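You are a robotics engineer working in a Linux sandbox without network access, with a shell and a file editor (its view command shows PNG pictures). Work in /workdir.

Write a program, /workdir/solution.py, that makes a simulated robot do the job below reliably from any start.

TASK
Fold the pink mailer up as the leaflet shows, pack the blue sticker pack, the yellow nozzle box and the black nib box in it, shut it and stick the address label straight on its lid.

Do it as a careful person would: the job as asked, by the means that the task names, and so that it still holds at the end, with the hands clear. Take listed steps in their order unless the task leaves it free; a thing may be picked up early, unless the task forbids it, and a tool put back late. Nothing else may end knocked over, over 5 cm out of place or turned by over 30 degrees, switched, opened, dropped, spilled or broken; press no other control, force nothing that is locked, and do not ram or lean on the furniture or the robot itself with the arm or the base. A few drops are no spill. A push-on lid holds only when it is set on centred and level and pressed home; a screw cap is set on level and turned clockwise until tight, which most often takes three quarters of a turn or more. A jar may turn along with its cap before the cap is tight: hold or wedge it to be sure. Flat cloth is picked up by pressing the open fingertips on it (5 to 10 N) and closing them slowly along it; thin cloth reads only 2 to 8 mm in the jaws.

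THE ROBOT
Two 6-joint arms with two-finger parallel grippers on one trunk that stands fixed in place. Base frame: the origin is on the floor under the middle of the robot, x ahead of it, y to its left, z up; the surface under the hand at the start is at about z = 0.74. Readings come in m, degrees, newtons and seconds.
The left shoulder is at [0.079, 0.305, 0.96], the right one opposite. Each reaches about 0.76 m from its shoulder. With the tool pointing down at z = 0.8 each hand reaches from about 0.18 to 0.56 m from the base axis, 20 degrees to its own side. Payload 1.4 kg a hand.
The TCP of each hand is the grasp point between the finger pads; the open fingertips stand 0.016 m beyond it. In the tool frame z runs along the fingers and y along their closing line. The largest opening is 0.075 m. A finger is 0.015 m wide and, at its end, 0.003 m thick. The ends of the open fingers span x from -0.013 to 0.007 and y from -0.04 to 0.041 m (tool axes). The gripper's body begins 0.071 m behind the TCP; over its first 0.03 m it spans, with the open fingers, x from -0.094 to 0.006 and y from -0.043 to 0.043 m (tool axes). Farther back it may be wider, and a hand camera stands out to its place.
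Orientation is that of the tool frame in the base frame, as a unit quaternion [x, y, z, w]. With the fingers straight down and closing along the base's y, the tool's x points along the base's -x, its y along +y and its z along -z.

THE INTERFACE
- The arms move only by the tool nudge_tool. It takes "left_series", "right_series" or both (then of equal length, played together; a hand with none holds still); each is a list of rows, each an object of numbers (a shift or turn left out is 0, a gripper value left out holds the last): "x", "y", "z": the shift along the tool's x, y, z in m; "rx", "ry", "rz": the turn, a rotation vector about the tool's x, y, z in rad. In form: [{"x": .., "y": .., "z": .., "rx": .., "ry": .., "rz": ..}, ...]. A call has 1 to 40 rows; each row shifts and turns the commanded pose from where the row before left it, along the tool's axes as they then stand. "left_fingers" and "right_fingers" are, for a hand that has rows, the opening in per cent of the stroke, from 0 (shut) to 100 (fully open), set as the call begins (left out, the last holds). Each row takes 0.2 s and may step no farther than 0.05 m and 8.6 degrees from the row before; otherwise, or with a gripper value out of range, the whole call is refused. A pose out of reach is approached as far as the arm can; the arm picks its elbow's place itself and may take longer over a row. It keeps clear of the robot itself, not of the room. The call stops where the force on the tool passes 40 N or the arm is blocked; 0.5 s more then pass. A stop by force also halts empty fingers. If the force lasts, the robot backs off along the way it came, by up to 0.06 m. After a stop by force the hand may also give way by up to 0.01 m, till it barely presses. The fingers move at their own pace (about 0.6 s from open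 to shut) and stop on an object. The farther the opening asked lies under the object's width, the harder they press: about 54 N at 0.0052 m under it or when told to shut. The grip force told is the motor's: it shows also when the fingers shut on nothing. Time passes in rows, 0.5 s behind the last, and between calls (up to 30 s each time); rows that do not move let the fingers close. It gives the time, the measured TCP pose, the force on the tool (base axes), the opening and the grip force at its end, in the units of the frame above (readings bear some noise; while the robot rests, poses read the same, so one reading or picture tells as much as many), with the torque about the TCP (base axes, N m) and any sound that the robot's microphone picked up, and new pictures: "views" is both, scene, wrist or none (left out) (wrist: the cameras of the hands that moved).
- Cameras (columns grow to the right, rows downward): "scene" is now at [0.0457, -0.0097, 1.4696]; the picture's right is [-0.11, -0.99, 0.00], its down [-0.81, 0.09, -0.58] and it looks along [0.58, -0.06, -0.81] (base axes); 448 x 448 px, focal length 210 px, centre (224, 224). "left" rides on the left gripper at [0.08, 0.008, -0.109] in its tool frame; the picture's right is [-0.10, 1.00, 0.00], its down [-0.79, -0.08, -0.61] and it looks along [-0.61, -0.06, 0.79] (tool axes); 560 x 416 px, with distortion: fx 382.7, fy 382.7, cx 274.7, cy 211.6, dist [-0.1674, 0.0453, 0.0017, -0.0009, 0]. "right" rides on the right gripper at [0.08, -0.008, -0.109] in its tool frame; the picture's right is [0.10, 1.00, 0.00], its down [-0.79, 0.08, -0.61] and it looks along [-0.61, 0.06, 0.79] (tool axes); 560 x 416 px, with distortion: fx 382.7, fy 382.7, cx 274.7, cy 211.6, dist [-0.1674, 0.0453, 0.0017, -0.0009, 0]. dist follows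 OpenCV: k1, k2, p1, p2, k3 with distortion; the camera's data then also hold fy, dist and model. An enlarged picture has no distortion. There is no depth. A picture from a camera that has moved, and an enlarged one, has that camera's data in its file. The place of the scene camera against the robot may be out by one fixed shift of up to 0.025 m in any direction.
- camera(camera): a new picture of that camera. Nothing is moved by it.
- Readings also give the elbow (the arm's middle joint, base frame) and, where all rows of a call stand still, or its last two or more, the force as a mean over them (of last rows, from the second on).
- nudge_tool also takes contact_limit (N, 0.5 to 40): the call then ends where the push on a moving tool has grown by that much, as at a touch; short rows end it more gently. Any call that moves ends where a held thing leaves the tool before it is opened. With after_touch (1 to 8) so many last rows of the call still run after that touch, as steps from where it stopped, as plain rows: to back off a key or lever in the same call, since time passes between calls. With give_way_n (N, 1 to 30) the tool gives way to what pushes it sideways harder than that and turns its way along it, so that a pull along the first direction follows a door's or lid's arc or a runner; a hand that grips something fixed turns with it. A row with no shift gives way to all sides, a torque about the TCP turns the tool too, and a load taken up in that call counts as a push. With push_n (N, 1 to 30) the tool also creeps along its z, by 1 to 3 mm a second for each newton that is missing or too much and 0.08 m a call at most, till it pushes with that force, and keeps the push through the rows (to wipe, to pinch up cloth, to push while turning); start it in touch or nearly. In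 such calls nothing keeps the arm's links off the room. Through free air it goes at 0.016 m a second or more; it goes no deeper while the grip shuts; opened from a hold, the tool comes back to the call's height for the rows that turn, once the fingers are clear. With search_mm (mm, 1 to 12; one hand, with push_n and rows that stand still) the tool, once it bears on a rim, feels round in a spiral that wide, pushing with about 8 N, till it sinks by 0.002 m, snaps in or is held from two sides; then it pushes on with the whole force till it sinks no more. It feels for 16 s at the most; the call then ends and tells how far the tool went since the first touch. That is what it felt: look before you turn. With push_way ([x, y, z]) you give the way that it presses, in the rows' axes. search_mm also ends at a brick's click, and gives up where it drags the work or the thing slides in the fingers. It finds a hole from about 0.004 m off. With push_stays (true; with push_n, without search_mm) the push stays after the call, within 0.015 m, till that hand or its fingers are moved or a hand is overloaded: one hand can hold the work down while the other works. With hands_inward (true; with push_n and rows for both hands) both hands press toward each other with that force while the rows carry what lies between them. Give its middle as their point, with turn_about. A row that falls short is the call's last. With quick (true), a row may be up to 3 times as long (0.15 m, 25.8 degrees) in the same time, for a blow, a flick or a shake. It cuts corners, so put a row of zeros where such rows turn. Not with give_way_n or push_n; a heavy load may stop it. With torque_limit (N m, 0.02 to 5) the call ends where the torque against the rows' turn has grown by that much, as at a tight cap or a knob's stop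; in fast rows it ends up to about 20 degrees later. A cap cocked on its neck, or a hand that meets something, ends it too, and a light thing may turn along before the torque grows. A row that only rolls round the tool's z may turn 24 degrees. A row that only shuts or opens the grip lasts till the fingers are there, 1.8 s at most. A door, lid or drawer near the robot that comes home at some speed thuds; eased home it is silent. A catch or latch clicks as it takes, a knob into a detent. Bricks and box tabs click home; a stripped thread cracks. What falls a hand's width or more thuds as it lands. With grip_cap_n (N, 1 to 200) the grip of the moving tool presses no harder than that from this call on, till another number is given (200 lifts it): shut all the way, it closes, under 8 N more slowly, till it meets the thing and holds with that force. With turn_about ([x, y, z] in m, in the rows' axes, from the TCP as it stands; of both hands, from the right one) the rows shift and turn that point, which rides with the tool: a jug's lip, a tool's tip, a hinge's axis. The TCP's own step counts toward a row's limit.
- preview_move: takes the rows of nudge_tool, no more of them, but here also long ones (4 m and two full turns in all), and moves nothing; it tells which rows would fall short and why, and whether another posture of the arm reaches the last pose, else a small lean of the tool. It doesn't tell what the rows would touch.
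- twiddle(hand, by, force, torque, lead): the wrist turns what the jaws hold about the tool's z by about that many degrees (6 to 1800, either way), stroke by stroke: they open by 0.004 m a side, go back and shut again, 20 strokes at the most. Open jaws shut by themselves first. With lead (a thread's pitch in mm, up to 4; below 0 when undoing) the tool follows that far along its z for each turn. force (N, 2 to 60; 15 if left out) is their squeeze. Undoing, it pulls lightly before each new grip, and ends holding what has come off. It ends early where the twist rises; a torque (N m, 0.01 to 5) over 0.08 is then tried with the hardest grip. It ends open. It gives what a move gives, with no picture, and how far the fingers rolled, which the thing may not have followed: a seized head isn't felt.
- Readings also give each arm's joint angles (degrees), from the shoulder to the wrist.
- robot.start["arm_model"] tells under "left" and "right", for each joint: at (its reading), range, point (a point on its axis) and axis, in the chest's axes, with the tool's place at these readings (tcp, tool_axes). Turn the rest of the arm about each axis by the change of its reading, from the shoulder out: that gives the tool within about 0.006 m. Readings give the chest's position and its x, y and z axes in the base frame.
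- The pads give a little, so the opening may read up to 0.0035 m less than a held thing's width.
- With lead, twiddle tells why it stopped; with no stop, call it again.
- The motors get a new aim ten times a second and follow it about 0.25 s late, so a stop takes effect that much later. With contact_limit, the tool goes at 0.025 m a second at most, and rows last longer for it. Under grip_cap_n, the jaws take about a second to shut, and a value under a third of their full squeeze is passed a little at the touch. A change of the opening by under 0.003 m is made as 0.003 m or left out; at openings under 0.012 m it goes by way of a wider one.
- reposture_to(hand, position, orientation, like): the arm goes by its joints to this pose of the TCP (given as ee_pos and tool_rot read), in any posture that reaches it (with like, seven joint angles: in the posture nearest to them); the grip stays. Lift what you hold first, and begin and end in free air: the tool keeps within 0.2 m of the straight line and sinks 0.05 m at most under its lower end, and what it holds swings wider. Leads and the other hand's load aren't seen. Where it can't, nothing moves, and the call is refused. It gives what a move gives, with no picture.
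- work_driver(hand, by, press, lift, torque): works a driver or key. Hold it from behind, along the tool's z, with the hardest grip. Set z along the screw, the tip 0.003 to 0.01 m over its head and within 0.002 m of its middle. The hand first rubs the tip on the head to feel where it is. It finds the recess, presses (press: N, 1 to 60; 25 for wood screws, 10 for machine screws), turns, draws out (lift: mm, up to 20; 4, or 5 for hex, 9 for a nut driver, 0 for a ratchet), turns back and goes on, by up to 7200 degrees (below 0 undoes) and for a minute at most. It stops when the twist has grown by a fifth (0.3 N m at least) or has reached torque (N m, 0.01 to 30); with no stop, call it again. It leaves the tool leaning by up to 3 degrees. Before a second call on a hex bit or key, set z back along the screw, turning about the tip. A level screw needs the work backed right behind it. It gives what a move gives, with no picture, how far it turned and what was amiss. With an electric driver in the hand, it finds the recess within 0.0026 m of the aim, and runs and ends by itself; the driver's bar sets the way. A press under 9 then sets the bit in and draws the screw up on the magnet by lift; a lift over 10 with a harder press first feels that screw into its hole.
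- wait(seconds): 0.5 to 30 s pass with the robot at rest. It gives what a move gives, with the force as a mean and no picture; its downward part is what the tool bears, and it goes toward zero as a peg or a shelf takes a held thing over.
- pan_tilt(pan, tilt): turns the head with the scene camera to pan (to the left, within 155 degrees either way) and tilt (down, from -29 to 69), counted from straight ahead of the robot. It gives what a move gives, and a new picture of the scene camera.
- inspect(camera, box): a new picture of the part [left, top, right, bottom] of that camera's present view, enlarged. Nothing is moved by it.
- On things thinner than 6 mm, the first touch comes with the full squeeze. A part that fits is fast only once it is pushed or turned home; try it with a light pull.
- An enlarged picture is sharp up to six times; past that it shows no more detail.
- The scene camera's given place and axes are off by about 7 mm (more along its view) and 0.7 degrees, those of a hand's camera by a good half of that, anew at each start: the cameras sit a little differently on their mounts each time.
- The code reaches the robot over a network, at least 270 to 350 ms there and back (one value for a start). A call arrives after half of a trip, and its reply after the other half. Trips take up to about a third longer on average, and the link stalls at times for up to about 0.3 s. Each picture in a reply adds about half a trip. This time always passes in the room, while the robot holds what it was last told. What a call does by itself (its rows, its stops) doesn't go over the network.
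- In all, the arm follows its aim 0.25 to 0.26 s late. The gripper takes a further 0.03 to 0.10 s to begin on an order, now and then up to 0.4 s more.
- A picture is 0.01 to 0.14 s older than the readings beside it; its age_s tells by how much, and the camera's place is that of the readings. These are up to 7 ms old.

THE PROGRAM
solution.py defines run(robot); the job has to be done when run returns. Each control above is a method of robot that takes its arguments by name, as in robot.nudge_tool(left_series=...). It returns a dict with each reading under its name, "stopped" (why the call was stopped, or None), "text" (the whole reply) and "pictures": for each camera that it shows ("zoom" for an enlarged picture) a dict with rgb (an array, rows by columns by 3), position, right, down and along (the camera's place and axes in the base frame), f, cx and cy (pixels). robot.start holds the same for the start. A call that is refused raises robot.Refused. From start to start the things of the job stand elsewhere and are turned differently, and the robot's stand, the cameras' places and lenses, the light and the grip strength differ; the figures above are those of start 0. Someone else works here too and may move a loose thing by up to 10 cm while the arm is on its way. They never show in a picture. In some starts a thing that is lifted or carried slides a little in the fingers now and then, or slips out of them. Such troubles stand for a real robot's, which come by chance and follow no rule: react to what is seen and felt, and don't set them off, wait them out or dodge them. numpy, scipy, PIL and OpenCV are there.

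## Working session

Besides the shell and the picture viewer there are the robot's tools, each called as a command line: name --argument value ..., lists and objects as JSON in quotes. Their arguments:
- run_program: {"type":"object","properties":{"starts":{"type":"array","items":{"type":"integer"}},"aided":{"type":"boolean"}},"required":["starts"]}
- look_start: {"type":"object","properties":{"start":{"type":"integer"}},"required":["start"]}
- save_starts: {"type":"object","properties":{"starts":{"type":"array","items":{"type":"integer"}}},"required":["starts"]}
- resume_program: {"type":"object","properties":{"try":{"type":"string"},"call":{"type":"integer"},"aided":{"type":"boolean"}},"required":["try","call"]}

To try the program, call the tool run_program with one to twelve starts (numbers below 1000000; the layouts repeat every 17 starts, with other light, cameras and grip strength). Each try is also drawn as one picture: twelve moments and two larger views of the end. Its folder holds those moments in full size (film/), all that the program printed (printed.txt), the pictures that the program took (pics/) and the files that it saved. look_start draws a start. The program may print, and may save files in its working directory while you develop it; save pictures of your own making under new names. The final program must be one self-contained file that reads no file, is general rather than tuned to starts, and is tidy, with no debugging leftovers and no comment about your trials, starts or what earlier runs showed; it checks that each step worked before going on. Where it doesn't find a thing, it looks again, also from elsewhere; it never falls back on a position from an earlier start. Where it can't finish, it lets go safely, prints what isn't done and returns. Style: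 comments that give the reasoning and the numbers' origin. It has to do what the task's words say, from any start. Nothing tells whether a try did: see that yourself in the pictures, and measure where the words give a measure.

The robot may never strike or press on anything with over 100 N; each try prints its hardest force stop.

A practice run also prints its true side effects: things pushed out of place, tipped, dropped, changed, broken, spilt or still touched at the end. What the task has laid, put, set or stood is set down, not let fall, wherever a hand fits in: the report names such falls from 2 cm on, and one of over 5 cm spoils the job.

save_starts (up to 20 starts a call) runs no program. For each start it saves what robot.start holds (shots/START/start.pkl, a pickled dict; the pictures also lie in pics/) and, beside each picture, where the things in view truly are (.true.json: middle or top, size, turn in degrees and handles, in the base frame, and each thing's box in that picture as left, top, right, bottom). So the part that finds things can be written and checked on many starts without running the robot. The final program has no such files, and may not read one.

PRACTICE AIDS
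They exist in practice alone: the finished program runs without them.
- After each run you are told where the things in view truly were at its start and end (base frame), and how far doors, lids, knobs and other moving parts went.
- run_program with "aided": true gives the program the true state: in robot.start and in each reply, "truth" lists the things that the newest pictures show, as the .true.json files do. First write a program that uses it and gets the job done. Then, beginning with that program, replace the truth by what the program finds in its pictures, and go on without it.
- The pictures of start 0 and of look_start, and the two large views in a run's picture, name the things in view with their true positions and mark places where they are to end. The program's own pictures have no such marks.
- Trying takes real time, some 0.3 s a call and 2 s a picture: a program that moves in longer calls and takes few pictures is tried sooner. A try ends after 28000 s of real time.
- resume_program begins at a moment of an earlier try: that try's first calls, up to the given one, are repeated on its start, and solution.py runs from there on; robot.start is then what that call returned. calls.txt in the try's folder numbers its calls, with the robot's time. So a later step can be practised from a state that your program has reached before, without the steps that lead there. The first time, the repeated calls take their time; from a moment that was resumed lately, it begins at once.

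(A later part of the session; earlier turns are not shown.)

```bash
cd /workdir && cat src/e_seeing.py src/g_pack.py src/j_job.py
```

```text
# Length, width and height of each thing, as measured in pictures.
GOODS = {"blue sticker pack": (85, 52, 16), "yellow nozzle box": (75, 48, 16), "black nib box": (70, 40, 16)}
LABEL = (90, 60, 0)
BOARD, FEEDER = 8.0, 75.0               # the heights at which the goods and the label lie


class Seeing(Hands):
    """Finding the things, and keeping track of them."""

    def hand_views(self):
        return [HandView(self.rig.reply["pictures"][arm.name], arm)
                for arm in self.rig.arm.values() if arm.name in self.rig.reply["pictures"]]

    def scene_view(self, points=None, margin=0.0):
        """The head camera's picture, enlarged around `points`, and corrected once the camera is calibrated."""
        if points is None:
            view = View(self.rig.robot.camera(camera="scene")["pictures"]["scene"])
        else:
            pixels = self.scene.project(np.concatenate([points + margin * way for way in (U, -U, V, -V)]))[0]
            middle, half = (pixels.min(0) + pixels.max(0)) / 2, max(38, np.ptp(pixels, axis=0).max() / 2 + 4)
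            size = np.array(self.scene.light.shape[::-1] * 2)
            window = np.r_[middle - half, middle + half].clip(0, size).astype(int).tolist()
            view = View(self.rig.robot.inspect(camera="scene", box=window)["pictures"]["zoom"])
        view.shift_by(self.scene_error, view.place)
        return view

    def park(self):
        """Both hands up and out to the sides, where they hide nothing from the head camera."""
        poses = {s: Pose(vec(240, -s * 525, 230), tool(-U, (s * V - U, 12))) for s in NAME}
        ways = {s: self.way_to(s, pose, 120) for s, pose in poses.items()
                if np.linalg.norm(self.rig.arm[s].aim.at(TIP) - pose.place) > 30}
        if ways:
            self.rig.go(ways)

    def looks(self, points, margin):
        """Pictures of a place, for as long as more are wanted: from the head, then from each hand."""
        self.park()
        yield self.scene_view(points, margin)
        middle = points.mean(0)
        for side in sorted(NAME, key=lambda s: s * middle[1]):
            # A hand's camera looks 37 degrees ahead of its fingers.
            pose = Pose(vec(np.clip(middle[0] - 110, 250, 380), -side * np.clip(-side * middle[1], 0, 480), 300), tool(-U))
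            self.hop({side: pose}, 300, {side: OPEN}, hold=1, views="wrist")
            views = self.hand_views()
            self.park()
            yield from views

    def find_mailer(self):
        self.rig.go({s: arm.aim.moved() for s, arm in self.rig.arm.items()}, gaps={LEFT: OPEN, RIGHT: OPEN})
        self.park()
        for pan in (0, 25, -25):
            self.scene = View(self.rig.robot.pan_tilt(pan=pan, tilt=57)["pictures"]["scene"])
            self.box = find_blank(self.scene)
            if self.box:
                return
        raise Failed("the flat mailer is not to be seen")

    def calibrate_arms(self):
        """Picture the blank from postures like those of the work to come, and fit the errors of arms and head."""
        for _ in range(3):
            stand = Frame(np.clip(self.box.origin[0], 350, 400), np.clip(self.box.origin[1], -90, 90), 0)
            views = []
            for u, v, z, swing, forward, outward in ((130, 70, 170, 0, 5, 10), (110, 110, 130, 0, 35, 12), (140, -20, 125, 0, 0, 28),
                                                     (100, 20, 150, 45, 18, 18), (90, -20, 125, 90, 5, 30), (105, -40, 190, 80, 12, 12)):
                self.rig.go({s: stand.pose(vec(s * u, v, z), tool(turn(Z, s * swing) @ -V, (-V, forward), (s * U, outward)))
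                             for s in NAME}, hold=2, views="wrist")
                views += self.hand_views()
            self.park()
            if MOCK: return #dbg
            before, self.scene = self.box, self.scene_view()
            self.box = find_blank(self.scene) or before
            # The pictures only fit together if nobody has moved the blank meanwhile.
            if np.linalg.norm(self.box.origin - before.origin) < 12 and abs(wrap(self.box.yaw - before.yaw)) < 6:
                break
        self.box, errors = calibrate(list(self.rig.arm.values()), views, self.box)
        print('cal', np.array([e for _, e in errors]), *[f'\n  {np.degrees(a.offsets)} {a.shift} {a.mount[:3]}' for a in self.rig.arm.values()]) #dbg
        for arm in self.rig.arm.values():
            arm.rebase()
        blank = Mailer(self.box, {})
        view = self.scene_view(blank.corners(), 30)
        place, rot = view.place, view.rot
        view.shift_by(np.r_[self.box.origin - match_outline(blank, [view], 50, 3).box.origin, ZERO], place)
        fit_mailer(blank, [view], (15, 0.012), reach=(12, 8, 5, 3, 2), backed_too=False)
        self.scene_error = np.r_[view.place - place, unspin(view.rot @ rot.T)]
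        self.scene.shift_by(self.scene_error, self.scene.place)
        self.set_gauge() #dbg

    def survey(self):
        self.find_mailer()
        self.calibrate_arms()
        self.table = find_table(self.scene) if not MOCK else (vec(200, -650), vec(1000, 650))
        for name in GOODS:
            self.find_thing(name)
        self.find_label()

    def look(self, *creases):
        """Measure where the mailer stands, and the angles of the creases that were worked on."""
        if MOCK: self.park(); self.hint(self.angles); return self.st('look') #dbg
        choices = {crease: range(0, 111, 5) for crease in creases}
        best = (Mailer(self.box, self.angles), 0.0)
        for shift, swing in ((25, 10), (120, 40), (25, 10)):
            guess = Mailer(best[0].box, self.angles)
            for view in self.looks(guess.corners(), shift):
                best = max(best, track(match_outline(guess, [view], shift, swing), view, choices), key=lambda found: found[1])
                if shift < 100 or best[1] > 0.3:
                    break
            # In a close view half of the edges or more are found when the fit is right, and a fifth when it is wrong.
            if best[1] > 0.4 and shift < 100:
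                break
        self.seen(*best, creases, view) #dbg
        if best[1] < 0.25:
            raise Failed("the mailer is not to be seen")
        self.box, self.angles, self.view = best[0].box, best[0].angles, view

    def spot(self, view, colour, size, base, near, span):
        """A closer fit of a block that has been seen at about `near`."""
        return find_block(view, colour, size, base, near.origin - span, near.origin + span,
                          near.yaw + np.arange(-9, 10, 1.0), 1.0)

    def search(self, name, colour, size, base, yaws, least):
        """Look for a thing within 130 mm of where it was last seen, then all over the table."""
        low, high = self.table[0] + 20, vec(750, self.table[1][1] - 20)
        # The goods lie together, so one that has not been seen yet is sought by the others.
        known = [frame.origin[:2] for key, frame in self.places.items() if key == name or {key, name} <= set(GOODS)]
        last = self.places[name].origin[:2] if name in self.places else np.mean(known, 0) if known else None
        regions = [] if last is None else [(np.maximum(low, last - 130 - 70 * (name not in self.places)), np.minimum(high, last + 130 + 70 * (name not in self.places)))]
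        for low, high in regions + [(low, high)]:
            for view in self.looks(np.c_[[low, high, (low[0], high[1]), (high[0], low[1])], np.zeros(4)], 40):
                frame = find_block(view, colour, size, base, low, high, yaws, 2.5)[0]
                if not isinstance(view, HandView):
                    view = self.scene_view(frame.origin[None] + base * Z, 90)
                frame, score = self.spot(view, colour, size, base, frame, 12)
                self.found(name, frame, score) #dbg
                if score > least:
                    self.places[name] = frame
                    return frame, view
        raise Failed(f"the {name} is not to be seen")

    def find_thing(self, name):
        """One of the goods, and the height of what it lies on."""
        if MOCK: self.park(); c, y = things.place(START % 17, name); self.places.setdefault(name, Frame(c[0], c[1], y)); return self.places[name], 8 #dbg
        colour, size = name.split()[0], GOODS[name]
        thing, view = self.search(name, colour, size, BOARD, range(0, 180, 6), 0.38)
        around = view.sample(view.pink, view.project(thing.world([(u * (size[1] / 2 + 14), v, 0) for u in NAME for v in (-25, 0, 25)]))[0])
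        if (around < GREEN).mean() > 0.6 or (around > 2 * PINK).mean() > 0.6:
            return self.spot(view, colour, size, 0.0, thing, 12)[0], 0.0
        return thing, BOARD

    def find_label(self):
        if MOCK: self.park(); c, y = things.place(START % 17, 'address label'); self.places['address label'] = Frame(c[0], c[1], y + 90); return self.places['address label'] #dbg
        return self.search("address label", "white", LABEL, FEEDER, range(-78, 79, 6), 0.4)[0]


# Where each thing is to lie across the box. They end 8 mm apart, which leaves room
# for a fingertip, and clear of where the lid's wings come down.
BERTHS = {"blue sticker pack": -52, "yellow nozzle box": 6, "black nib box": 58}
LEAN = 24                               # leaning less, the hand's body meets the upright lid; more, the front wall


class Packing(Folding):
    """Putting the goods into the open mailer."""

    def grasp_for(self, thing, base, width):
        """A pose that takes a thing across its width, or None if it is out of reach."""
        arm = self.rig.arm[RIGHT]
        for roll in (0, 5, -5):
            for camera in (-thing.rot[:, 1], thing.rot[:, 1]):
                height = base + 5 + abs(sin(roll)) * width / 2
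                pose = Pose(thing.origin + 16 * camera + height * Z, turn(camera, roll) @ tool(camera, (camera, LEAN)))
                # With the elbow bent by less than 35 degrees the forearm swings for seconds after a move.
                if all(miss < 1 and joints[2] > np.radians(35)
                       for joints, miss in (arm.solve(pose.moved(rise * Z), arm.home, 3) for rise in (0, 60))):
                    return pose
        return None

    def draw_near(self, thing, base, size):
        """Slide a thing that is too far off toward the shoulder, under both fingertips."""
        arm = self.rig.arm[RIGHT]
        way = thing.rot[:, 0] * np.sign(thing.rot[:, 0] @ (arm.points[0] - thing.origin))
        length = 25 + next((d for d in range(5, 85, 5)
                            if self.grasp_for(Frame(*(thing.origin + d * way)[:2], thing.yaw), base, size[1])), 85)
        top = Pose(thing.origin + (base + size[2]) * Z, tool(way, (way, 38)), ZERO, TIP + 6 * U)
        self.rig.move(RIGHT, [top.moved(70 * Z), top.moved(15 * Z)], gap=36)
        self.rig.move(RIGHT, top.moved(force=-6 * Z), 5, hold=2)
        self.st('on top', RIGHT) #dbg
        top = top.moved((arm.here(top.point).place - top.place)[2] * Z)
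        self.rig.move(RIGHT, [top.moved(d * way, 2 * way - 5 * Z) for d in (0, length)], 10)
        self.st('drawn', RIGHT) #dbg
        end = arm.here(top.point)
        self.rig.move(RIGHT, [end.moved(force=-3 * Z), end, end.moved(50 * Z)], 15)
        if MOCK: self.places[[k for k, f in self.places.items() if f is thing][0]] = Frame(*(thing.origin + length * way)[:2], thing.yaw) #dbg

    def carry_in(self, name):
        arm, size, u = self.rig.arm[RIGHT], GOODS[name], BERTHS[name]
        thing, base = self.find_thing(name)
        width, wide = size[1], min(OPEN, size[1] + 24)
        pose = self.grasp_for(thing, base, width)
        if pose is None:
            return self.draw_near(thing, base, size)
        # Close to the robot, the way up slants forward, past its mounting plate.
        up = Z + np.clip((330 - thing.origin[0]) / 250, 0, 0.4) * U
        self.rig.move(RIGHT, pose.moved(75 * up), gap=wide)
        self.rig.move(RIGHT, pose.moved(60 * up), 10, hold=3, views="wrist")
        seen, score = self.spot(*self.hand_views(), name.split()[0], size, base, thing, 25) if not MOCK else (thing, 1)
        self.found(name, seen, score) #dbg
        if score < 0.3:
            return
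        swing = turn(Z, seen.yaw - thing.yaw)
        pose = Pose(seen.origin + swing @ (pose.place - thing.origin), swing @ pose.rot)
        self.rig.move(RIGHT, [pose.moved(28 * Z), pose], 12, hold=1)
        # The outer finger thickens upward: near a side wall the hand leans inward to clear the wall's top.
        tilt, gate = 10 * round(u / 55), self.at((235, -35, 125), tool(-V, (-V, LEAN)))
        place = self.at((u, -12, CARD + 5 + abs(sin(tilt)) * width / 2), tool(-V, (-V, LEAN), (-U, tilt)))
        held = abs(self.rig.grip(RIGHT, 0, hold=4, grip_cap_n=25) - width) < 6 or MOCK
        self.st('held', RIGHT) #dbg
        if held:
            arrived = self.rig.move(RIGHT, [pose.moved(25 * Z), pose.moved(70 * up), gate, place.moved(100 * Z)], 35, hold=1)
            self.st('over', RIGHT) #dbg
            if not arrived and arm.gap > width - 6:
                self.hop({RIGHT: place.moved(100 * Z)}, 125)
            held = arm.gap > width - 6 or MOCK
        if held:
            self.rig.move(RIGHT, [place.moved(15 * Z), place.moved(-1 * Z)], 12, hold=1)
            self.st('down', RIGHT) #dbg
        self.rig.grip(RIGHT, width + 6 if held else wide, hold=2)
        self.rig.move(RIGHT, [arm.aim.moved(25 * Z), arm.aim.moved(105 * Z if held else 60 * up)], 25)
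        if MOCK: self.mock_in.add(name) #dbg

    def inside(self, name):
        """Whether a thing lies on the mailer's floor, by the last look at the mailer."""
        if MOCK: return name in self.mock_in #dbg
        thing, score = find_block(self.view, name.split()[0], GOODS[name], CARD, self.box.origin - (30, 85, 0),
                                  self.box.origin + (30, 85, 0), self.box.yaw + np.arange(-90, 90, 6), 2.0)
        self.found(name, thing, score) #dbg
        # Print on the other things scores up to 0.3.
        return score > 0.42 or (abs(self.box.local(self.places[name].origin)) < (100, 64, 1)).all()

    def pack(self):
        for name in GOODS:
            self.achieve(f"the {name} is not packed", lambda: self.inside(name), lambda: self.carry_in(name), tries=6)


class Job(Labelling):
    def __init__(self, robot):
        self.rig = Rig(robot)
        self.scene_error, self.angles, self.places = np.zeros(6), {}, {}

    def bend(self, crease, least, action, *others, tries=3):
        """Repeat `action` until a crease rests at `least` degrees or more."""
        name = crease if isinstance(crease, str) else f"{NAME[crease[1]]} {crease[0]}"
        self.achieve(f"the {name} panel is not folded", lambda: self.angles.get(crease, 0) >= least, action, crease, *others, tries=tries)

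    def lay_out(self):
        self.station = choose_place(self.scene, self.box, self.table[0][0], self.places["address label"],
                                    [self.places[name] for name in GOODS]) if not MOCK else Frame(*MOCK_BOX)
        print('station', self.table, self.station.origin, self.station.yaw) #dbg
        self.slide_blank(self.station)
        self.look()
        self.square_blank(self.station, 6)

    def flat_step(self, crease, least, action, *others, tries=3):
        """As long as both sides lie flat, a blank that has strayed can be slid back first."""
        def attempt():
            if max(self.angles.get((name, s), 0) for name in ("outer", "inner") for s in NAME) < 10:
                self.square_blank(self.station, 14)
            action()
        self.bend(crease, least, attempt, *others, tries=tries)

    def roll(self):
        self.roll_sides(self.near())
        self.look()

    def steps(self):
        yield "find the mailer", self.survey
        yield "lay it out", self.lay_out
        yield "fold the front wall", lambda: self.flat_step("front", 70, lambda: self.fold_front(self.near()), tries=7)
        for s in NAME:
            yield f"fold the {NAME[s]} front ear", lambda: self.flat_step(("front ear", s), 78, lambda: self.fold_front_ear(s))
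        for s in NAME:
            yield f"fold the {NAME[s]} back ear", lambda: self.flat_step(("back ear", s), 78, lambda: self.crease_back_ear(s), tries=4)
        for s in NAME:
            yield f"raise the {NAME[s]} side", lambda: self.flat_step(("outer", s), 22, lambda: self.raise_side(s), ("inner", s), tries=4)
        yield "lock the side walls", self.roll
        yield "pack the goods", self.pack
        for s in (RIGHT, LEFT):
            yield f"fold the {NAME[s]} wing", lambda: self.bend(("wing", s), 80, lambda: self.fold_wing(s))
        yield "fold the tuck", lambda: self.bend("tuck", 35, lambda: self.fold_tuck(-self.near()))
        yield "shut the lid", lambda: self.bend("lid", 82, lambda: self.tuck_in(self.near()), "tuck", tries=1)
        yield "stick the label on", self.label_lid
```

```bash
cd /workdir && cat src/h_lid.py src/i_label.py dev/dbg.py
```

```text
HINGE = vec(0, 64, 72.5)                # the lid's crease, once the back wall stands


def lid_point(opening, tuck=0.0, along=0.0):
    """The point `along` the tuck from its crease, with the lid `opening` degrees open and the tuck bent by `tuck`."""
    return HINGE + 125 * vec(0, -cos(opening), sin(opening)) + along * vec(0, -cos(opening - tuck), sin(opening - tuck))


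class Shutting(Packing):
    """Steps 6 and 7 of the leaflet."""

    def beside_lid(self, side, place, back=0.0, point=TIP):
        """The hand reaches in from the side, under the tuck, with a finger before and behind the lid."""
        rot = tool(side * U, (side * U, 58))
        return self.at(vec(*place) - back * rot[:, 2], rot, ZERO, point)

    def fold_wing(self, side):
        out, gap = side * U, 46
        rot, crease = tool(out, (out, 58)), vec(side * 92.5, 64, 150)
        point, hold = finger(rot, -V, gap), self.beside_lid(-side, (-side * 62, 64, 187))
        outside = self.beside_lid(-side, (-side * 62, 64, 187), 60)
        self.rig.go({side: self.beside_lid(side, (side * 180, 82, 185), 0, point), -side: outside}, gaps={side: gap, -side: 50})
        self.rig.go({side: self.beside_lid(side, (side * 125, 82, 150), 0, point), -side: hold}, 25)
        self.rig.grip(-side, 0, grip_cap_n=60)
        self.st('lid held', side, -side) #dbg
        angles = range(-15, 166, 15)
        pushes = [np.clip(a / 10, 0, 4) * (-sin(a) * out - cos(a) * V) for a in angles]
        for part in (slice(0, 5), slice(5, 9), slice(9, 13)):
            self.rig.go({side: [self.at(crease + 36 * (cos(a) * out - sin(a) * V), rot, push, point) for a, push in zip(angles, pushes)][part],
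                         -side: [hold.moved(force=self.box.rot @ (-0.7 * push - 8 * Z)) for push in pushes][part]}, 12)
            self.st('swept', side, -side) #dbg
        self.rig.go({side: self.at(crease - 36 * out - 2 * V, rot), -side: hold}, 5, {side: 0}, hold=8, grip_cap_n=20)
        self.st('clamped', side, -side) #dbg
        self.rig.grip(side, 50)
        self.rig.move(side, self.beside_lid(side, (side * 62, 62, 215)), 15)
        self.rig.grip(-side, 50)
        self.angles["wing", side] = 95
        self.hint(self.angles) #dbg
        self.rig.go({side: self.beside_lid(side, (side * 120, 62, 220)), -side: outside}, 25)
        self.st('wing', side) #dbg

    def fold_tuck(self, side):
        """Bend the tuck in a pinch. Left resting at about 55 degrees, its springback will hold the lid shut."""
        self.rig.move(side, self.beside_lid(side, (side * 120, 64, 228)), gap=50)
        self.rig.move(side, self.beside_lid(side, (side * 45, 64, 225)), 25)
        self.rig.grip(side, 0, grip_cap_n=200)
        rot = tool(side * U, (side * U, 58))

        def bent(angle, force=8):
            # The push down the lid keeps the box from tipping or sliding.
            return self.at(side * 45 * U + lid_point(90, angle, 27.5), turn(U, angle) @ rot, -force * Z)
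        self.rig.move(side, [bent(a) for a in range(0, 51, 10)])
        self.st('50', side) #dbg
        self.rig.move(side, [bent(a) for a in (60, 70, 78, 84)], hold=22)
        self.st('100', side) #dbg
        self.rig.move(side, [bent(a) for a in (74, 64, 54)] + [bent(48, 0)])
        self.angles["tuck"] = 46
        self.hint(self.angles) #dbg
        self.rig.grip(side, 30)
        aim = self.rig.arm[side].aim
        self.rig.move(side, aim.moved(-75 * aim.rot[:, 2]), 20)
        self.st('tuck', side) #dbg

    def tuck_in(self, side):
        """One fingertip on the tuck swings the lid down and bends the tuck in past the front wall,
        while the other hand stands behind the box. The second finger then pushes the lid home."""
        out, gap, opening, tuck = side * U, 62, 180 - self.angles["back"] - self.angles["lid"], self.angles["tuck"]
        back, stop = tool(-out, (-out, 48), (V, 22)), vec(0, 68, 55)

        def pose(place, lean, force=ZERO, way=-V, gap=gap):
            rot = tool(out, (out, 32), (-V, lean))
            return self.at(place + lag, rot, force, finger(rot, way, gap))

        def on_tuck(angle, bend, lean, force=0.0, above=0.0):
            normal = vec(0, sin(angle - bend), cos(angle - bend))
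            return pose(lid_point(angle, bend, 53) + (5 + above) * normal, lean, -force * normal)

        def miss():
            return self.box.local(self.rig.arm[side].aim.place) - lag - self.felt(side)
        lag, aside = ZERO, self.at((-side * 165, 70, 130), tool(-out, (-out, 45)))
        self.rig.go({side: self.way_to(side, on_tuck(opening, tuck, 14, 0, 14), 262), -side: [aside] * 3}, gaps={side: gap, -side: 0}, hold=1)
        lag = 0.8 * miss()
        self.st('over', side) #dbg
        self.hint({'lid': 85}) #dbg
        self.rig.move(side, [on_tuck(*state) for state in ((opening, tuck, 14), (80, 50, 14, 0.5), (68, 54, 16, 1), (55, 58, 22, 1.5),
                                                           (44, 61, 24, 2), (38, 64, 24, 2))], 10, hold=1)
        self.st('lowered', side) #dbg
        self.hint({'lid': 54, 'tuck': 64}) #dbg
        self.rig.move(-side, [self.at(stop + 18 * V + 25 * Z - 25 * out, back), self.at(stop + 8 * V, back), self.at(stop + V, back)], 25, hold=1)
        self.st('ready', side, -side) #dbg
        self.hint({'lid': 75, 'tuck': 110}) #dbg
        for way in ([(-76, 123, 24, 3.5), (-67, 118, 22, 4.5), (-59, 112, 18, 5)], [(-51, 103, 13, 5)], [(-51, 99, 13, 5)], [(-51, 84, 16, 5)]):
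            self.rig.go({side: [pose(vec(0, v, z), lean, vec(0, force, -2)) for v, z, lean, force in way],
                         -side: [self.at(stop, back, (1.5 - force) * V) for *_, force in way]}, 6, hold=1)
            slid = (self.felt(-side) - stop) * (U + V)
            self.st((way[-1], miss() + slid), side, -side) #dbg
            lag = lag + (miss() + slid) * vec(0.7, 1.1, 0.8)
        self.hint({'lid': 90, 'tuck': 90}) #dbg
        self.box, lag = Frame(*self.box.world(slid)[:2], self.box.yaw), ZERO

        def on_lid(angle, lean, force):
            return pose(HINGE + 66 * vec(0, -cos(angle), sin(angle)) + 4 * Z, lean, -force * Z, V, OPEN)
        self.rig.go({side: on_lid(20, 10, 5), -side: self.at(stop + 2 * V, back)}, 6, {side: OPEN}, hold=2)
        self.st('taken over', side, -side) #dbg
        self.rig.move(side, [on_lid(10, 6, 8), on_lid(0, 4, 12)], 5, hold=5)
        self.st('home', side, -side) #dbg
        self.rig.move(-side, [self.at(stop + 8 * V, back), self.at(stop + 18 * V + 25 * Z - 25 * out, back), aside, self.at((-side * 250, 0, 180), tool(-V, (-out, 25)))])
        self.rig.move(side, [on_lid(0, 4, 0), on_lid(10, 4, 0), on_lid(10, 4, 0).moved(110 * Z)], 15)
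        self.st('released', side) #dbg
        self.angles.update(lid=90.0, tuck=88.0)


LID_TOP = 74.0


class Labelling(Shutting):
    """Step 8 of the leaflet."""

    def label_grasp(self, label):
        """The hand's lean toward the robot and its skew against the label: the least that the wrist's roll allows."""
        arm = self.rig.arm[LEFT]
        for skew in range(0, 41, 2):
            for lean in (35, 29, 23, 18):
                pose = label.pose(vec(0, -33, 75), turn(Z, skew) @ tool(-U, (-V, lean)))
                # The wrist, 200 mm up the fingers, has to stay in front of the robot's mounting plate.
                if pose.at(-184 * Z)[0] > 175 and arm.solve(pose, arm.home, 3)[1] < 1:
                    return lean, skew
        raise Failed("the label is out of reach")

    def peel_label(self):
        """One finger lifts the label's free end from below, then the other closes on it."""
        label = self.find_label()
        lean, skew = self.label_grasp(label)
        rot, wide = turn(Z, skew) @ tool(-U, (-V, lean)), min(OPEN, 23 / sin(lean))

        def at(v, z, gap):
            return label.pose(vec(0, v, z), rot, ZERO, finger(rot, -V, gap))

        def seen():
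            frame, score = self.spot(*self.hand_views(), "white", LABEL, FEEDER, label, 20) if not MOCK else (label, 1.0 * (self.rig.arm[LEFT].gap > 9))
            self.found('address label', frame, score) #dbg
            return frame if score > 0.35 else None
        self.hop({LEFT: at(-45, 135, wide)}, 160, {LEFT: wide}, hold=1, views="wrist")
        label = seen()
        if label is None:
            return None
        self.rig.move(LEFT, at(-62, 100, wide), 20)
        self.rig.move(LEFT, [at(-55, 62, wide), at(-36, 62, wide)], 6, hold=1)
        self.rig.move(LEFT, at(-32, 76, wide), 4, hold=1)
        for gap in np.linspace(wide, 0, 1 + int(wide / 13))[1:]:
            self.rig.move(LEFT, at(-32, 76, gap), gap=gap, hold=2, grip_cap_n=200)
        self.rig.move(LEFT, at(-20, 120, 0), 5)
        self.rig.move(LEFT, at(-10, 175, 0), 8, hold=1, views="wrist")
        self.st('peeled', LEFT); self.goods('address label') #dbg
        return None if seen() else skew

    def stick_label(self, skew):
        """The label hangs straight from the fingers. Its far end lands first and the rest is rolled down behind it."""
        u = 21
        rot, upright = (turn(Z, skew / 5) @ tool(-U, (-V, lean)) for lean in (35, 4))
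        self.hop({LEFT: self.at((u, 6, LID_TOP + 92), rot)}, 175)
        self.rig.move(LEFT, self.at((u, 6, LID_TOP + 59), rot), 6, hold=2)
        self.rig.move(LEFT, [self.at((u, v, LID_TOP + z), rot) for v, z in ((-7, 43), (-15, 31), (-20, 17), (-22, 10))], 5, hold=1)
        self.st('laid', LEFT); self.goods('address label') #dbg
        self.rig.move(LEFT, self.at((u, -20, LID_TOP + 9), upright), hold=1)
        for gap in (14, 28, 42):
            self.rig.move(LEFT, self.at((u, -20, LID_TOP + 6), upright, ZERO, finger(upright, V, gap)), gap=gap, hold=1)
        self.st('open', LEFT); self.goods('address label') #dbg
        rot = tool(-V, (-V, 10))
        self.hop({LEFT: self.at((18, 40, LID_TOP + 12), rot)}, LID_TOP + 50, {LEFT: 30})
        self.rig.move(LEFT, [self.at((18, v, LID_TOP + z), rot, -force * Z)
                             for v in range(40, -37, -15) for z, force in ((10, 0), (0, 8), (0, 8), (10, 0))], 8)
        self.rig.move(LEFT, self.rig.arm[LEFT].aim.moved(80 * Z))
        self.st('stuck', LEFT); self.goods('address label') #dbg

    def label_lid(self):
        for _ in range(4):
            skew = self.peel_label()
            if skew is not None:
                break
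            self.rig.grip(LEFT, 40)
        else:
            raise Failed("the label does not come off the feeder")
        self.stick_label(skew)
        self.look("lid")
        if MOCK: return #dbg
        label, score = self.spot(self.view, "white", LABEL, LID_TOP, Frame(*self.box.world(18 * U)[:2], self.box.yaw), 25)
        self.found('address label', label, score) #dbg
        if score < 0.35 or abs(label.yaw - self.box.yaw) > 8:
            raise Failed("the label is not straight on the lid")


# ---------------- development only ----------------
import os, pickle, builtins, sys
from PIL import Image
sys.path.insert(0, '/workdir/dev'); import things
np.set_printoptions(precision=1, suppress=True, linewidth=200)
MOCK = os.environ.get('MOCK')
START = int(MOCK) if MOCK else int(os.getcwd().split('start')[-1].split('_')[0])
VAR = START // 17
_log = sys.stdout if MOCK else open('log.txt', 'w')
def print(*a, **k): _log.write(' '.join(str(x) for x in a) + '\n'); _log.flush()
PRIOR = {LEFT: ([0, -.65, .65, -2.1, 1.7, -4.35], [-8, -7, -2.2]), RIGHT: ([.2, -1.1, .7, -2.05, 1.8, 0], [-8.3, 2.5, -3.7])}
SH = {'left ': 'L', 'right ': 'R', 'front ': 'f', 'back ': 'b', 'outer wall': 'o', 'inner wall': 'i', 'wall top': 't', 'lid wing': 'w', 'tuck flap': 'tuck', 'wall': 'W', 'ear': 'e'}
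def thing(r, n):
    for t in r.get('truth', []):
        if t['name'] == n: return t
GAUGE = [Frame(0, 0, 90)]
def truth_frame(r):
    t = thing(r, 'pink mailer')
    return Frame(*GAUGE[0].world(vec(*t['centre']) * 1000)[:2], t['yaw'] + GAUGE[0].yaw) if t else None
def plain(o):
    if isinstance(o, dict): return {k: plain(v) for k, v in o.items()}
    if isinstance(o, (list, tuple)): return type(o)(plain(v) for v in o)
    if type(o).__name__ in globals() and hasattr(o, '__dict__') and type(o).__module__ == __name__: return {'__cls': type(o).__name__, **plain(o.__dict__)}
    return o
def unplain(o):
    if isinstance(o, dict):
        d = {k: unplain(v) for k, v in o.items()}
        if '__cls' in d:
            x = object.__new__(globals()[d.pop('__cls')]); x.__dict__.update(d); return x
        return d
    if isinstance(o, (list, tuple)): return type(o)(unplain(v) for v in o)
    return o
KEY = {'front wall': 'front', 'back wall': 'back', 'lid': 'lid', 'tuck flap': 'tuck'}
for _s, _n in NAME.items():
    for _a, _b in (('outer wall', 'outer'), ('inner wall', 'inner'), ('wall top', 'top'), ('lid wing', 'wing'), ('front ear', 'front ear'), ('back ear', 'back ear')): KEY[_n + ' ' + _a] = (_b, _s)
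class Spy:
    """wraps the robot: counts calls, logs odd replies, keeps pictures"""
    def __init__(s, robot): s.r = robot; s.start = robot.start; s.Refused = robot.Refused; s.n = s.nb = 0; s.pics = []; s.calls = []; s.last = robot.start; s.rig = None; s.ang = {}; s.tag = ''
    def __getattr__(s, name):
        def f(**k):
            r = getattr(s.r, name)(**k); s.n += 1; s.last = {**s.last, **r}
            if not MOCK: s.calls.append(dict(n=s.n, name=name, k=k, r={a: b for a, b in r.items() if a not in ('pictures', 'arm_model')}))
            for l in r['text'].split('\n'):
                if l.strip() and not l.startswith(('left_', 'right_', 'chest', 'head', 't:', 'left joints', 'right joints')) and 'stops so far' not in l and name not in ('inspect', 'camera', 'preview_move', 'pan_tilt'): s.bad(l)
            for key, p in r.get('pictures', {}).items():
                if not MOCK:
                    s.pics.append(dict(n=s.n, key=key, pic=p, tag=s.tag, r={a: b for a, b in s.last.items() if a not in ('pictures', 'arm_model')}))
            return r
        return f
    def bad(s, l):
        s.nb += 1
        if s.nb < 40: print('  !!', s.n, l.replace('hand out of reach, approached as far as the arm can', 'short').replace('(the readings are from after the stop); the commanded pose is now the measured one', '')[:130])
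        if s.nb == 60: raise Failed('too many odd replies')
    def dump(s):
        if not MOCK: pickle.dump((s.pics, s.start), open('keep.pkl', 'wb')); pickle.dump(s.calls, open('calls.pkl', 'wb'))
class Dbg:
    def setup(s, spy):
        s.spy = spy; s.prev = {}; s.k = 0; s.mock_in = set()
    def use_prior(s):
        for side, a in s.rig.arm.items():
            a.offsets = np.radians(PRIOR[side][0]); a.shift = vec(*PRIOR[side][1]); a.rebase()
    def set_gauge(s):
        s.gauge = GAUGE[0]
        if MOCK or not truth_frame(s.spy.last): return
        f = truth_frame(s.spy.last); dy = s.box.yaw - f.yaw; s.gauge = GAUGE[0] = Frame(*(s.box.origin - turn(Z, dy) @ f.origin)[:2], 90 + dy)
        print('gauge', s.box.origin - f.origin, round(dy, 1), 'scene', s.scene_error[:3], np.degrees(s.scene_error[3:]))
    def relocate(s):
        f = truth_frame(s.spy.last)
        if f and not MOCK: s.box = f
    def st(s, tag, *sides):
        if MOCK: s.spy.r.report(tag); return
        a = {}
        for t in s.spy.last.get('truth', []):
            if 'now' in t:
                k = t['name'][12:]
                for x, y in SH.items(): k = k.replace(x, y)
                a[k] = t['now']
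        o = ' '.join(f'{k}={v:.0f}' for k, v in sorted(a.items()) if abs(v - s.prev.get(k, 0)) > 1.4); s.prev.update({k: v for k, v in a.items() if abs(v - s.prev.get(k, 0)) > 1.4})
        f = truth_frame(s.spy.last); t = thing(s.spy.last, 'pink mailer')
        if f:
            d = s.box.local(f.origin); y = f.yaw - s.box.yaw
            if np.linalg.norm(d) > 1.5 or abs(y) > 1 or t['tilt'] > 1: o += f" |{d[0]:.0f},{d[1]:.0f} y{y:.0f} t{t['tilt']}"
        hs = []
        for side in sides:
            arm = s.rig.arm[side]; p = s.box.local(arm.here(arm.aim.point).place); F = s.box.rot.T @ arm.force
            hs.append(f"{NAME[side][0]}({p[0]:.0f},{p[1]:.0f},{p[2]:.1f})F({F[0]:.0f},{F[1]:.0f},{F[2]:.0f})g{arm.gap:.0f}")
        print(f'[{s.spy.n}] {tag}'.replace('array','').replace(' ',''), *hs, o)
    def hint(s, angles):
        if MOCK: s.spy.r.angles.update(angles); s.spy.r.job = s
    def save(s, view, tag, mailer=None):
        im = np.ascontiguousarray(view.rgb.astype(np.uint8)); s.k += 1
        if mailer:
            for p in mailer.edges(view)[2][::2]: im[int(p[1] + .5), int(p[0] + .5)] = (0, 0, 255)
        Image.fromarray(im).save('v_%02d_%s.png' % (s.k, tag))
    def seen(s, m, share, creases, view):
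        s.save(view, 'look', m); f = truth_frame(s.spy.last); T = {KEY[t['name'][12:]]: t['now'] for t in s.spy.last.get('truth', []) if 'now' in t}
        moved = s.box.local(m.box.origin)[:2]; old = s.box; s.box = m.box; s.st('look'); s.box = old
        nm = lambda k: k if isinstance(k, str) else k[0] + 'LR'[k[1] > 0]
        print(f'    seen {m.box.origin[:2].round()} y{m.box.yaw:.1f} moved {moved.round()} share {share:.2f}', *[f"{nm(k)}:{m.angles.get(k, 0):.0f}" for k in creases],
              *[f"!{nm(k)}:{m.angles.get(k, 0):.0f}/{a:.0f}" for k, a in T.items() if abs(m.angles.get(k, 0) - a) > 10])
    def found(s, name, frame, score):
        if MOCK: return
        t = thing(s.spy.last, name); e = ''
        if t and score > 0.25: e = f"err {frame.local(GAUGE[0].world(vec(*t['centre']) * 1000))[:2]} {wrap(t['yaw'] + GAUGE[0].yaw - 90 * (name != 'address label') - frame.yaw, 180):.1f}"
        print(f'    [{s.spy.n}] {name[:4]} {frame.origin[:2].round()} {frame.yaw:.0f} s{score:.2f}', e)
    def goods(s, *names):
        if MOCK or not s.spy.start.get('truth'): return
        s.spy.camera(camera='scene')
        for n in names:
            t = thing(s.spy.last, n)
            if t: print('   ', n, s.box.local(GAUGE[0].world(vec(*t['centre']) * 1000 - TABLE)), round(wrap(t['yaw'] + GAUGE[0].yaw - s.box.yaw, 180), 1), t['tilt'])
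    def mark(s, name):
        """store the state for resume_program"""
        if MOCK: pickle.dumps(unplain(plain(s.rig.arm)) and plain((s.box, s.rig.arm))); return
        d = {k: v for k, v in s.__dict__.items() if k not in ('rig', 'spy', 'robot', 'eyes', 'scene0')}
        e = {k: v for k, v in s.eyes.__dict__.items() if k not in ('rig', 'robot')} if hasattr(s, 'eyes') else {}
        os.makedirs('/workdir/state', exist_ok=True)
        pickle.dump(plain((d, s.rig.arm, e, s.spy.n, name)), open('/workdir/state/%d_%.1f.pkl' % (START, s.spy.last['t']), 'wb'))
        print(f'== {name}: call {s.spy.n} t={s.spy.last["t"]:.0f}'); s.spy.dump()
    def restore(s):
        t = s.spy.start['t']
        if MOCK or t < 1: return None
        c = [(abs(float(f.split('_')[1][:-4]) - t), -os.path.getmtime('/workdir/state/' + f), f) for f in os.listdir('/workdir/state') if f.startswith('%d_' % START)]
        d, arms, e, n, name = unplain(pickle.load(open('/workdir/state/' + min(c)[2], 'rb')))
        s.__dict__.update(d); s.rig.arm.update(arms); s.spy.n = n; s.rig.take(s.spy.start)
        GAUGE[0] = s.gauge
        print('resumed after', name, min(c)[0]); return name
```

```bash
cd /workdir && sed -n 1,200p runs/061_start7/log.txt | cut -c1-170 | head -120
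```

```text
resumed after raise the right side 0.30000000000001137
[146]earheld r(101,105,37.7)F(-0,1,2)g2 Rbe=89
[147]swung r(101,80,54.3)F(0,-1,10)g2 bW=32
[149]earheld l(-98,74,55.3)F(1,0,1)g2 Lbe=91
[152]swung l(-97,51,55.3)F(5,4,-0)g2  |2,-2 y-1 t0
[154]earheld r(102,56,52.1)F(0,-0,1)g2  |1,-2 y-1 t0
[157]swung r(101,37,43.7)F(-1,1,4)g2 bW=86 |1,4 y-1 t0
[158]held r(101,34,41.1)F(-1,1,11)g2  |1,4 y-1 t1
[159]ready l(-225,21,70.0)F(-0,1,3)g44 r(102,34,41.0)F(-1,1,10)g2  |1,4 y-1 t1
[160]up l(-101,22,111.2)F(-3,-1,4)g44 r(102,34,41.0)F(-1,2,9)g2 Li=18 Lo=80 Lt=15 |1,4 y-1 t1
[161]75 l(-71,19,81.7)F(-0,0,4)g44 r(102,34,40.9)F(-1,1,9)g2 Li=36 Lo=90 Lt=47 |1,4 y-1 t0
[162]120 l(-81,21,57.7)F(1,-0,5)g44 r(102,34,40.9)F(0,1,11)g2 Lbe=92 Lfe=89 Li=62 Lo=88 Lt=72 |1,4 y-1 t0
[163]14 l(-106,22,42.9)F(-4,-1,4)g31 r(102,34,40.9)F(0,1,11)g2 Li=67 Lt=78 |1,4 y-1 t0
[164]0 l(-104,26,33.8)F(-3,-2,5)g25 r(102,34,40.9)F(-1,1,10)g2 Lbe=91 Li=84 Lo=89 |1,4 y-1 t0
[165]squeezed l(-106,27,35.2)F(-4,-3,7)g10 r(103,34,40.9)F(1,2,8)g2 Li=112 Lt=68 |2,5 y-2 t0
[166]eased l(-103,25,29.9)F(-1,-1,1)g10 r(103,34,40.9)F(-1,0,10)g2 Li=109 |2,5 y-2 t0
[167]0 l(-98,-42,83.1)F(-4,-7,20)g8 r(103,34,40.8)F(1,2,9)g2 Li=111 |3,5 y-1 t0
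[168]0 l(-100,-42,80.6)F(-2,-11,27)g8 r(103,34,40.7)F(-1,2,7)g2  |3,5 y-2 t0
[169]0 l(-101,-43,77.3)F(-1,-8,27)g8 r(103,34,40.7)F(-0,2,8)g2  |3,5 y-2 t0
  !! 170 stopped in row 2 (left hand): the force on the tool passed its limit at 40 N 
[170]12 l(-98,27,25.9)F(-4,-3,9)g12 r(104,39,44.8)F(-1,2,1)g2  |4,8 y-2 t1
[172]0 l(-103,-43,72.7)F(1,-4,30)g9 r(104,30,40.9)F(2,3,7)g2 Li=105 Lt=75 |4,5 y-3 t0
  !! 173 heard: click, click
[173]12 l(-102,-42,72.0)F(3,-2,27)g12 r(104,30,40.9)F(4,2,7)g2 Li=93 Lt=87 |4,5 y-3 t0
[176]letgo l(-98,-40,77.0)F(-2,-4,26)g10 r(98,25,39.8)F(1,2,-2)g40 Li=90 Lt=90 |4,5 y-3 t0
[177]ready r(225,17,63.0)F(1,-0,3)g44 l(-98,-40,77.0)F(-1,-3,26)g10 fW=88 |4,5 y-3 t0
[178]up r(102,16,104.6)F(1,3,-4)g44 l(-98,-40,77.0)F(-1,-3,26)g10 Ro=86 |4,5 y-3 t0
[179]75 r(73,16,76.5)F(2,0,6)g44 l(-98,-40,76.9)F(-1,-3,27)g10 Rbe=92 Ri=21 Ro=90 Rt=66 |4,6 y-3 t0
[180]120 r(80,17,53.5)F(-0,2,3)g44 l(-98,-40,76.9)F(-1,-3,27)g10 Rbe=90 Rfe=91 Ri=32 Ro=89 Rt=98 |4,6 y-3 t0
[181]14 r(108,20,38.9)F(3,-1,2)g31 l(-98,-40,76.9)F(-2,-3,26)g10 Ri=47 |4,6 y-3 t0
[182]0 r(107,22,30.3)F(2,-0,5)g26 l(-99,-40,76.7)F(-1,-3,27)g10 Ri=63 |4,6 y-3 t0
[183]squeezed r(108,27,32.8)F(3,2,3)g9 l(-99,-39,76.9)F(-2,-3,27)g10 Ri=111 Ro=90 Rt=69 |2,8 y-2 t0
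[184]eased r(105,25,29.6)F(0,-1,4)g13 l(-99,-40,76.8)F(-1,-2,27)g9 Ri=105 Rt=70 |2,8 y-2 t0
[185]0 r(99,-40,80.7)F(2,-3,15)g13 l(-99,-40,76.6)F(-1,-3,27)g9  |2,8 y-2 t0
[186]0 r(100,-42,79.0)F(2,-3,25)g13 l(-99,-40,76.5)F(1,-2,26)g9  |2,8 y-2 t0
  !! 187 stopped in row 4 (right hand): the force on the tool passed its limit at 42 N 
[187]0 r(100,30,25.8)F(3,-4,15)g13 l(-99,31,24.6)F(0,0,6)g10  |2,11 y-2 t1
  !! 189 stopped in row 7 (right hand): the force on the tool passed its limit at 46 N 
[189]12 r(99,35,27.3)F(1,-4,16)g13 l(-98,32,24.7)F(0,1,4)g9  |1,14 y-1 t1
[191]0 r(100,-39,75.2)F(3,1,27)g13 l(-99,-36,78.0)F(2,4,16)g9  |1,14 y-1 t0
[192]12 r(100,-39,75.1)F(3,0,27)g13 l(-99,-37,78.0)F(2,4,17)g9  |1,14 y-1 t0
[193]0 r(100,-39,75.1)F(2,1,27)g13 l(-99,-37,78.0)F(1,4,17)g9  |1,14 y-1 t0
[195]squeezed r(107,23,26.7)F(4,3,5)g9 l(-99,-37,78.1)F(-1,1,16)g10 Ri=108 Rt=72 |1,13 y-2 t1
  !! 196 heard: click, click
[196]eased r(106,17,20.7)F(-2,2,-0)g12 l(-99,-37,78.2)F(-1,1,15)g9 Ri=99 Rt=80 |1,13 y-2 t0
[197]0 r(101,-47,76.0)F(-1,-8,30)g10 l(-99,-37,78.0)F(-0,2,17)g9 Ri=90 Rt=90 |1,13 y-2 t0
  !! 198 stopped in row 2 (right hand): the force on the tool passed its limit at 46 N 
[201]rolled l(-98,31,120.4)F(1,1,-2)g36 r(100,18,113.8)F(1,1,-3)g36  |13,12 y1 t0
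[203]look  |2,-1 y0 t0
    seen [423. -12.] y0.9 moved [12. 13.] share 0.64
== lock the side walls: call 203 t=504
    [203] blue [393. -97.] -89 s0.00 
    [205] blue [ 574. -485.] 86 s0.98 err [-1.8 -1.7] -0.0
    [207] blue [ 570. -496.] 85 s0.85 err [2.2 9.6] 1.0
[209]held r(470,131,13.9)F(-1,2,11)g52  |2,-1 y0 t0
[210]over r(-52,-14,105.1)F(5,-5,-1)g52 bW=89 fW=89 |2,-1 y0 t0
[211]down r(-51,-17,10.0)F(3,-4,15)g52  |2,0 y0 t0
[215]look 
    seen [423. -13.] y0.8 moved [1. 0.] share 0.57
    [215] blue [425.  38.] 1 s0.65 err [ 1.6 -9.1] 1.1
    [215] yell [393. -98.] -89 s0.00 
    [217] yell [ 490. -478.] 86 s0.95 err [-1.9 -1.2] -0.0
    [219] yell [ 484. -488.] 86 s0.83 err [3.5 8.2] -0.0
[221]held r(461,56,12.4)F(-0,2,9)g47 
[222]over r(6,-13,101.1)F(2,-3,1)g47 
[223]down r(7,-18,5.8)F(-0,0,15)g47 
[227]look 
    seen [423. -12.] y0.7 moved [-0.  0.] share 0.58
    [227] yell [419. -21.] 1 s0.87 err [ 0.2 -1.2] 0.2
    [227] blac [415.  41.] -5 s0.32 err [509.9 290.5] -88.8
    [229] blac [ 658. -492.] 86 s0.57 err [-0.9 -1.2] -0.0
[231]ontop r(483,227,23.3)F(-3,-7,16)g35 
[232]drawn r(477,138,24.4)F(1,6,6)g35 
[235]look 
    seen [423. -12.] y0.8 moved [0. 0.] share 0.58
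    [235] blac [415.  41.] -5 s0.33 err [511.8 215.9] -85.8
    [237] blac [ 584. -488.] 89 s0.63 err [-0.9 -1.1] -0.0
[239]ontop r(477,153,22.9)F(-3,-9,21)g35 
[240]drawn r(479,138,24.6)F(-0,6,6)g35 
[243]look 
    seen [423. -12.] y0.7 moved [-0. -0.] share 0.60
    [243] blac [415.  41.] -5 s0.32 err [514.2 210.6] -84.8
    [245] blac [ 578. -490.] 91 s0.64 err [-0.5 -1.1] -1.0
    [247] blac [ 576. -496.] 91 s0.87 err [1.6 5.9] -1.0
[249]held r(470,137,13.3)F(-0,2,10)g39 
[250]over r(57,-14,103.5)F(2,-3,0)g39 
[251]down r(60,-16,9.6)F(1,-2,15)g39 
[255]look 
    seen [423. -12.] y1.1 moved [0. 0.] share 0.55
    [255] blac [421. -71.] 1 s0.82 err [2.1 2.7] 2.9
== pack the goods: call 255 t=623
[258]lidheld r(124,81,138.4)F(2,4,-0)g46 l(-63,64,183.6)F(1,1,1)g2 
[259]swept r(117,37,141.0)F(4,8,0)g46 l(-62,63,182.0)F(-0,-0,6)g2 Rw=38 |-1,-4 y-2 t0
[260]swept r(82,27,141.1)F(2,-2,-1)g46 l(-61,62,182.1)F(-2,1,6)g2 Rw=111 |-1,-3 y-2 t0
[261]swept r(59,58,141.0)F(2,-10,0)g46 l(-62,62,181.6)F(-0,5,8)g2 Rw=172
[262]clamped r(57,61,139.1)F(2,-4,1)g6 l(-63,64,183.6)F(0,8,1)g2 
[266]wing r(119,64,211.2)F(-1,-6,-1)g50 Rw=94
[268]look 
    seen [423. -11.] y1.1 moved [-1.  0.] share 0.59 wingR:97
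== fold the right wing: call 268 t=651
[271]lidheld l(-125,79,145.9)F(-1,4,-1)g48 r(61,64,180.0)F(0,0,1)g2 Rw=92 |2,-5 y2 t1
[272]swept l(-118,36,146.1)F(-2,4,1)g47 r(61,62,178.2)F(1,-4,9)g2 Lw=40 |2,-6 y2 t0
[273]swept l(-82,28,147.2)F(-3,4,-0)g48 r(60,62,178.1)F(2,2,10)g2 Lw=111 |1,-5 y2 t1
[274]swept l(-60,56,146.8)F(-1,-3,1)g45 r(61,62,177.8)F(0,4,12)g2 Lw=172 |0,-3 y1 t1
[275]clamped l(-59,58,145.1)F(-1,4,1)g6 r(61,63,180.2)F(0,-3,1)g2 Rw=90 |1,-3 y1 t1
[279]wing l(-121,61,215.9)F(0,-2,-2)g50 Lw=96 |2,-2 y-0 t0
[281]look 
    seen [421. -13.] y1.4 moved [ 2. -2.] share 0.61 wingL:98
== fold the left wing: call 281 t=681
[285]50 l(-46,40,209.8)F(-1,0,8)g2 lid=4 tuck=46 |-0,-1 y-1 t1
[286]100 l(-45,33,197.3)F(-2,-2,8)g2 lid=3 tuck=81 |1,-1 y-1 t0
[289]tuck l(-109,14,239.0)F(2,5,0)g30 tuck=46 |2,-1 y-0 t0
[291]look 
    seen [420. -14.] y1.3 moved [ 1. -1.] share 0.66 tuck:46
== fold the tuck: call 291 t=710
[292]over r(-2,34,240.8)F(-1,0,1)g62 
[293]lowered r(-0,-84,132.6)F(-0,1,3)g62 lid=52 tuck=62
[294]ready r(-0,-84,132.3)F(1,-0,2)g62 l(-1,69,48.9)F(-3,-3,-2)g0 bW=91
[295]((-59,112,18,5),([-2.4,-6.5,-1.6])) r(1,-55,113.6)F(1,-5,1)g62 l(-1,65,51.1)F(1,8,-0)g0 lid=49 tuck=104
[296]((-51,103,13,5),([-2.1,-1.8,-0.7])) r(1,-52,103.7)F(2,-6,4)g62 l(-1,65,51.1)F(1,6,-1)g0 lid=53 tuck=110
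```

```bash
cd /workdir && ls runs | tail -12; for r in runs/060* runs/058* runs/057*; do echo == $r; grep -E 'squeezed|eased|\] ?(0|12|14)[lr ]|click|!!' $r/log.txt | cut -c1-150 | head -50; done
```

```text
054_start178
054_start179
054_start180
054_start181
055_start7
055_start9
056_start7
057_start7
058_start7
059_start9
060_start7
061_start7
== runs/060_start7
[163]14 l(-106,23,43.2)F(-0,1,5)g31 r(102,34,41.1)F(1,2,9)g2 Li=68 Lt=77 |1,4 y-1 t0
[164]0 l(-104,25,34.4)F(-2,-2,4)g25 r(102,34,41.1)F(-1,1,9)g2 Li=84 Lo=89 |1,4 y-1 t0
[165]squeezed l(-105,27,36.0)F(-8,-5,8)g11 r(104,34,41.2)F(2,2,8)g2 Li=110 Lo=90 Lt=70 |4,5 y-1 t0
[166]eased l(-100,28,32.5)F(-0,-0,1)g9 r(104,34,41.1)F(0,1,9)g2  |4,5 y-1 t0
[167]0 l(-97,-39,85.2)F(-2,-6,22)g9 r(104,34,41.6)F(1,-0,9)g2  |4,5 y-1 t0
[168]0 l(-98,-40,82.3)F(-2,-8,27)g9 r(104,35,41.6)F(1,0,8)g2  |4,5 y-1 t0
[169]0 l(-100,-41,78.2)F(-1,-9,28)g9 r(104,35,41.6)F(1,1,9)g2 Lt=71 |4,5 y-1 t0
[170]12 l(-99,-42,76.7)F(-3,-4,27)g12 r(104,34,41.6)F(1,0,9)g2 Li=108 |4,5 y-2 t0
[171]0 l(-101,-42,76.5)F(-0,-4,26)g9 r(104,34,41.6)F(0,1,10)g2 Li=104 Lt=76 |4,5 y-2 t0
  !! 172 heard: click, click
[173]squeezed l(-102,23,31.9)F(-8,-5,7)g9 r(105,36,41.4)F(3,1,10)g2 Li=99 Lt=82 Rbe=91 |6,7 y-1 t2
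[174]eased l(-99,22,27.7)F(4,2,-3)g10 r(105,36,41.5)F(1,-0,8)g2  |7,5 y0 t1
[175]0 l(-97,-43,80.4)F(-1,-3,10)g10 r(105,36,41.4)F(0,1,9)g2  |7,5 y0 t0
[183]14 r(110,27,40.1)F(2,-1,3)g32 l(-97,-43,79.4)F(-1,-1,16)g9 Rfe=91 Ri=45 Ro=89 |7,5 y-1 t0
[184]0 r(109,30,32.1)F(3,-3,3)g26 l(-97,-43,79.3)F(-0,-3,19)g9 Ri=62 |7,5 y-1 t0
[185]squeezed r(109,36,34.4)F(9,-5,8)g10 l(-99,-42,79.2)F(-1,-2,18)g9 Li=96 Lt=84 Ri=110 Ro=90 Rt=70 |2,9 y1 t0
  !! 186 heard: click, click
[186]eased r(106,33,30.2)F(-0,-1,-0)g10 l(-99,-42,79.1)F(-1,-2,17)g9 Rbe=90 Ri=100 Rt=80 |3,8 y0 t0
[187]0 r(103,-34,79.1)F(1,-3,18)g10 l(-99,-42,79.0)F(-1,-1,18)g9 Ri=96 Rt=84 |3,8 y0 t0
== runs/058_start7
[164]0 l(-103,24,25.2)F(-2,-1,3)g26 r(103,34,41.3)F(-1,1,9)g2 Li=85 |2,3 y-1 t0
[165]squeezed l(-101,26,26.3)F(-3,-2,1)g19 r(103,34,41.2)F(-1,0,10)g2 Lfe=92 Li=96 Lo=90 Lt=74 |1,4 y-1 t0
[172]squeezed l(-98,-40,81.2)F(-4,-4,13)g9 r(102,30,38.1)F(0,-0,14)g2 Li=110 Lt=70 |2,4 y-1 t0
[179]squeezed l(-99,-39,81.1)F(-4,-5,15)g9 r(102,29,38.7)F(-0,2,7)g2  |2,4 y-1 t0
  !! 183 heard: click, click
[192]0 r(107,30,24.9)F(2,-5,9)g26 l(-99,-40,79.3)F(-0,-1,14)g9 Ri=64 |2,4 y-1 t0
[193]squeezed r(102,31,25.2)F(1,-6,8)g26 l(-98,-40,79.2)F(-1,-1,15)g9 Ri=66 Rt=97 |2,4 y-1 t0
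[200]squeezed r(98,-33,79.1)F(4,-6,14)g22 l(-98,-40,78.9)F(-1,-1,16)g9 Ri=76 Rt=89 |2,5 y-1 t0
[207]squeezed r(97,-33,79.8)F(2,1,8)g21 l(-98,-40,78.9)F(-0,-0,15)g9 Ri=84 Ro=90 Rt=83 |2,5 y-1 t0
== runs/057_start7
  !! 163 stopped in row 4 (left hand): the force on the tool passed its limit at 42 N 
[165]0 l(-129,17,20.6)F(-17,-5,10)g26 r(112,33,43.2)F(7,4,7)g2 Lbe=153 Lfe=130 Rbe=96 |20,-4 y1 t0
[166]squeezed l(-121,18,21.1)F(-8,-2,6)g1 r(112,33,43.3)F(6,4,7)g2 Lbe=150 Lfe=124 |20,-4 y2 t0
[172]squeezed l(-111,-49,67.5)F(-5,-1,0)g0 r(114,27,41.0)F(6,5,8)g2 Lbe=143 |23,-9 y3 t0
[178]squeezed l(-110,-50,68.1)F(-5,-2,1)g0 r(114,27,41.0)F(8,5,7)g2 Lbe=147 |25,-12 y4 t0
```

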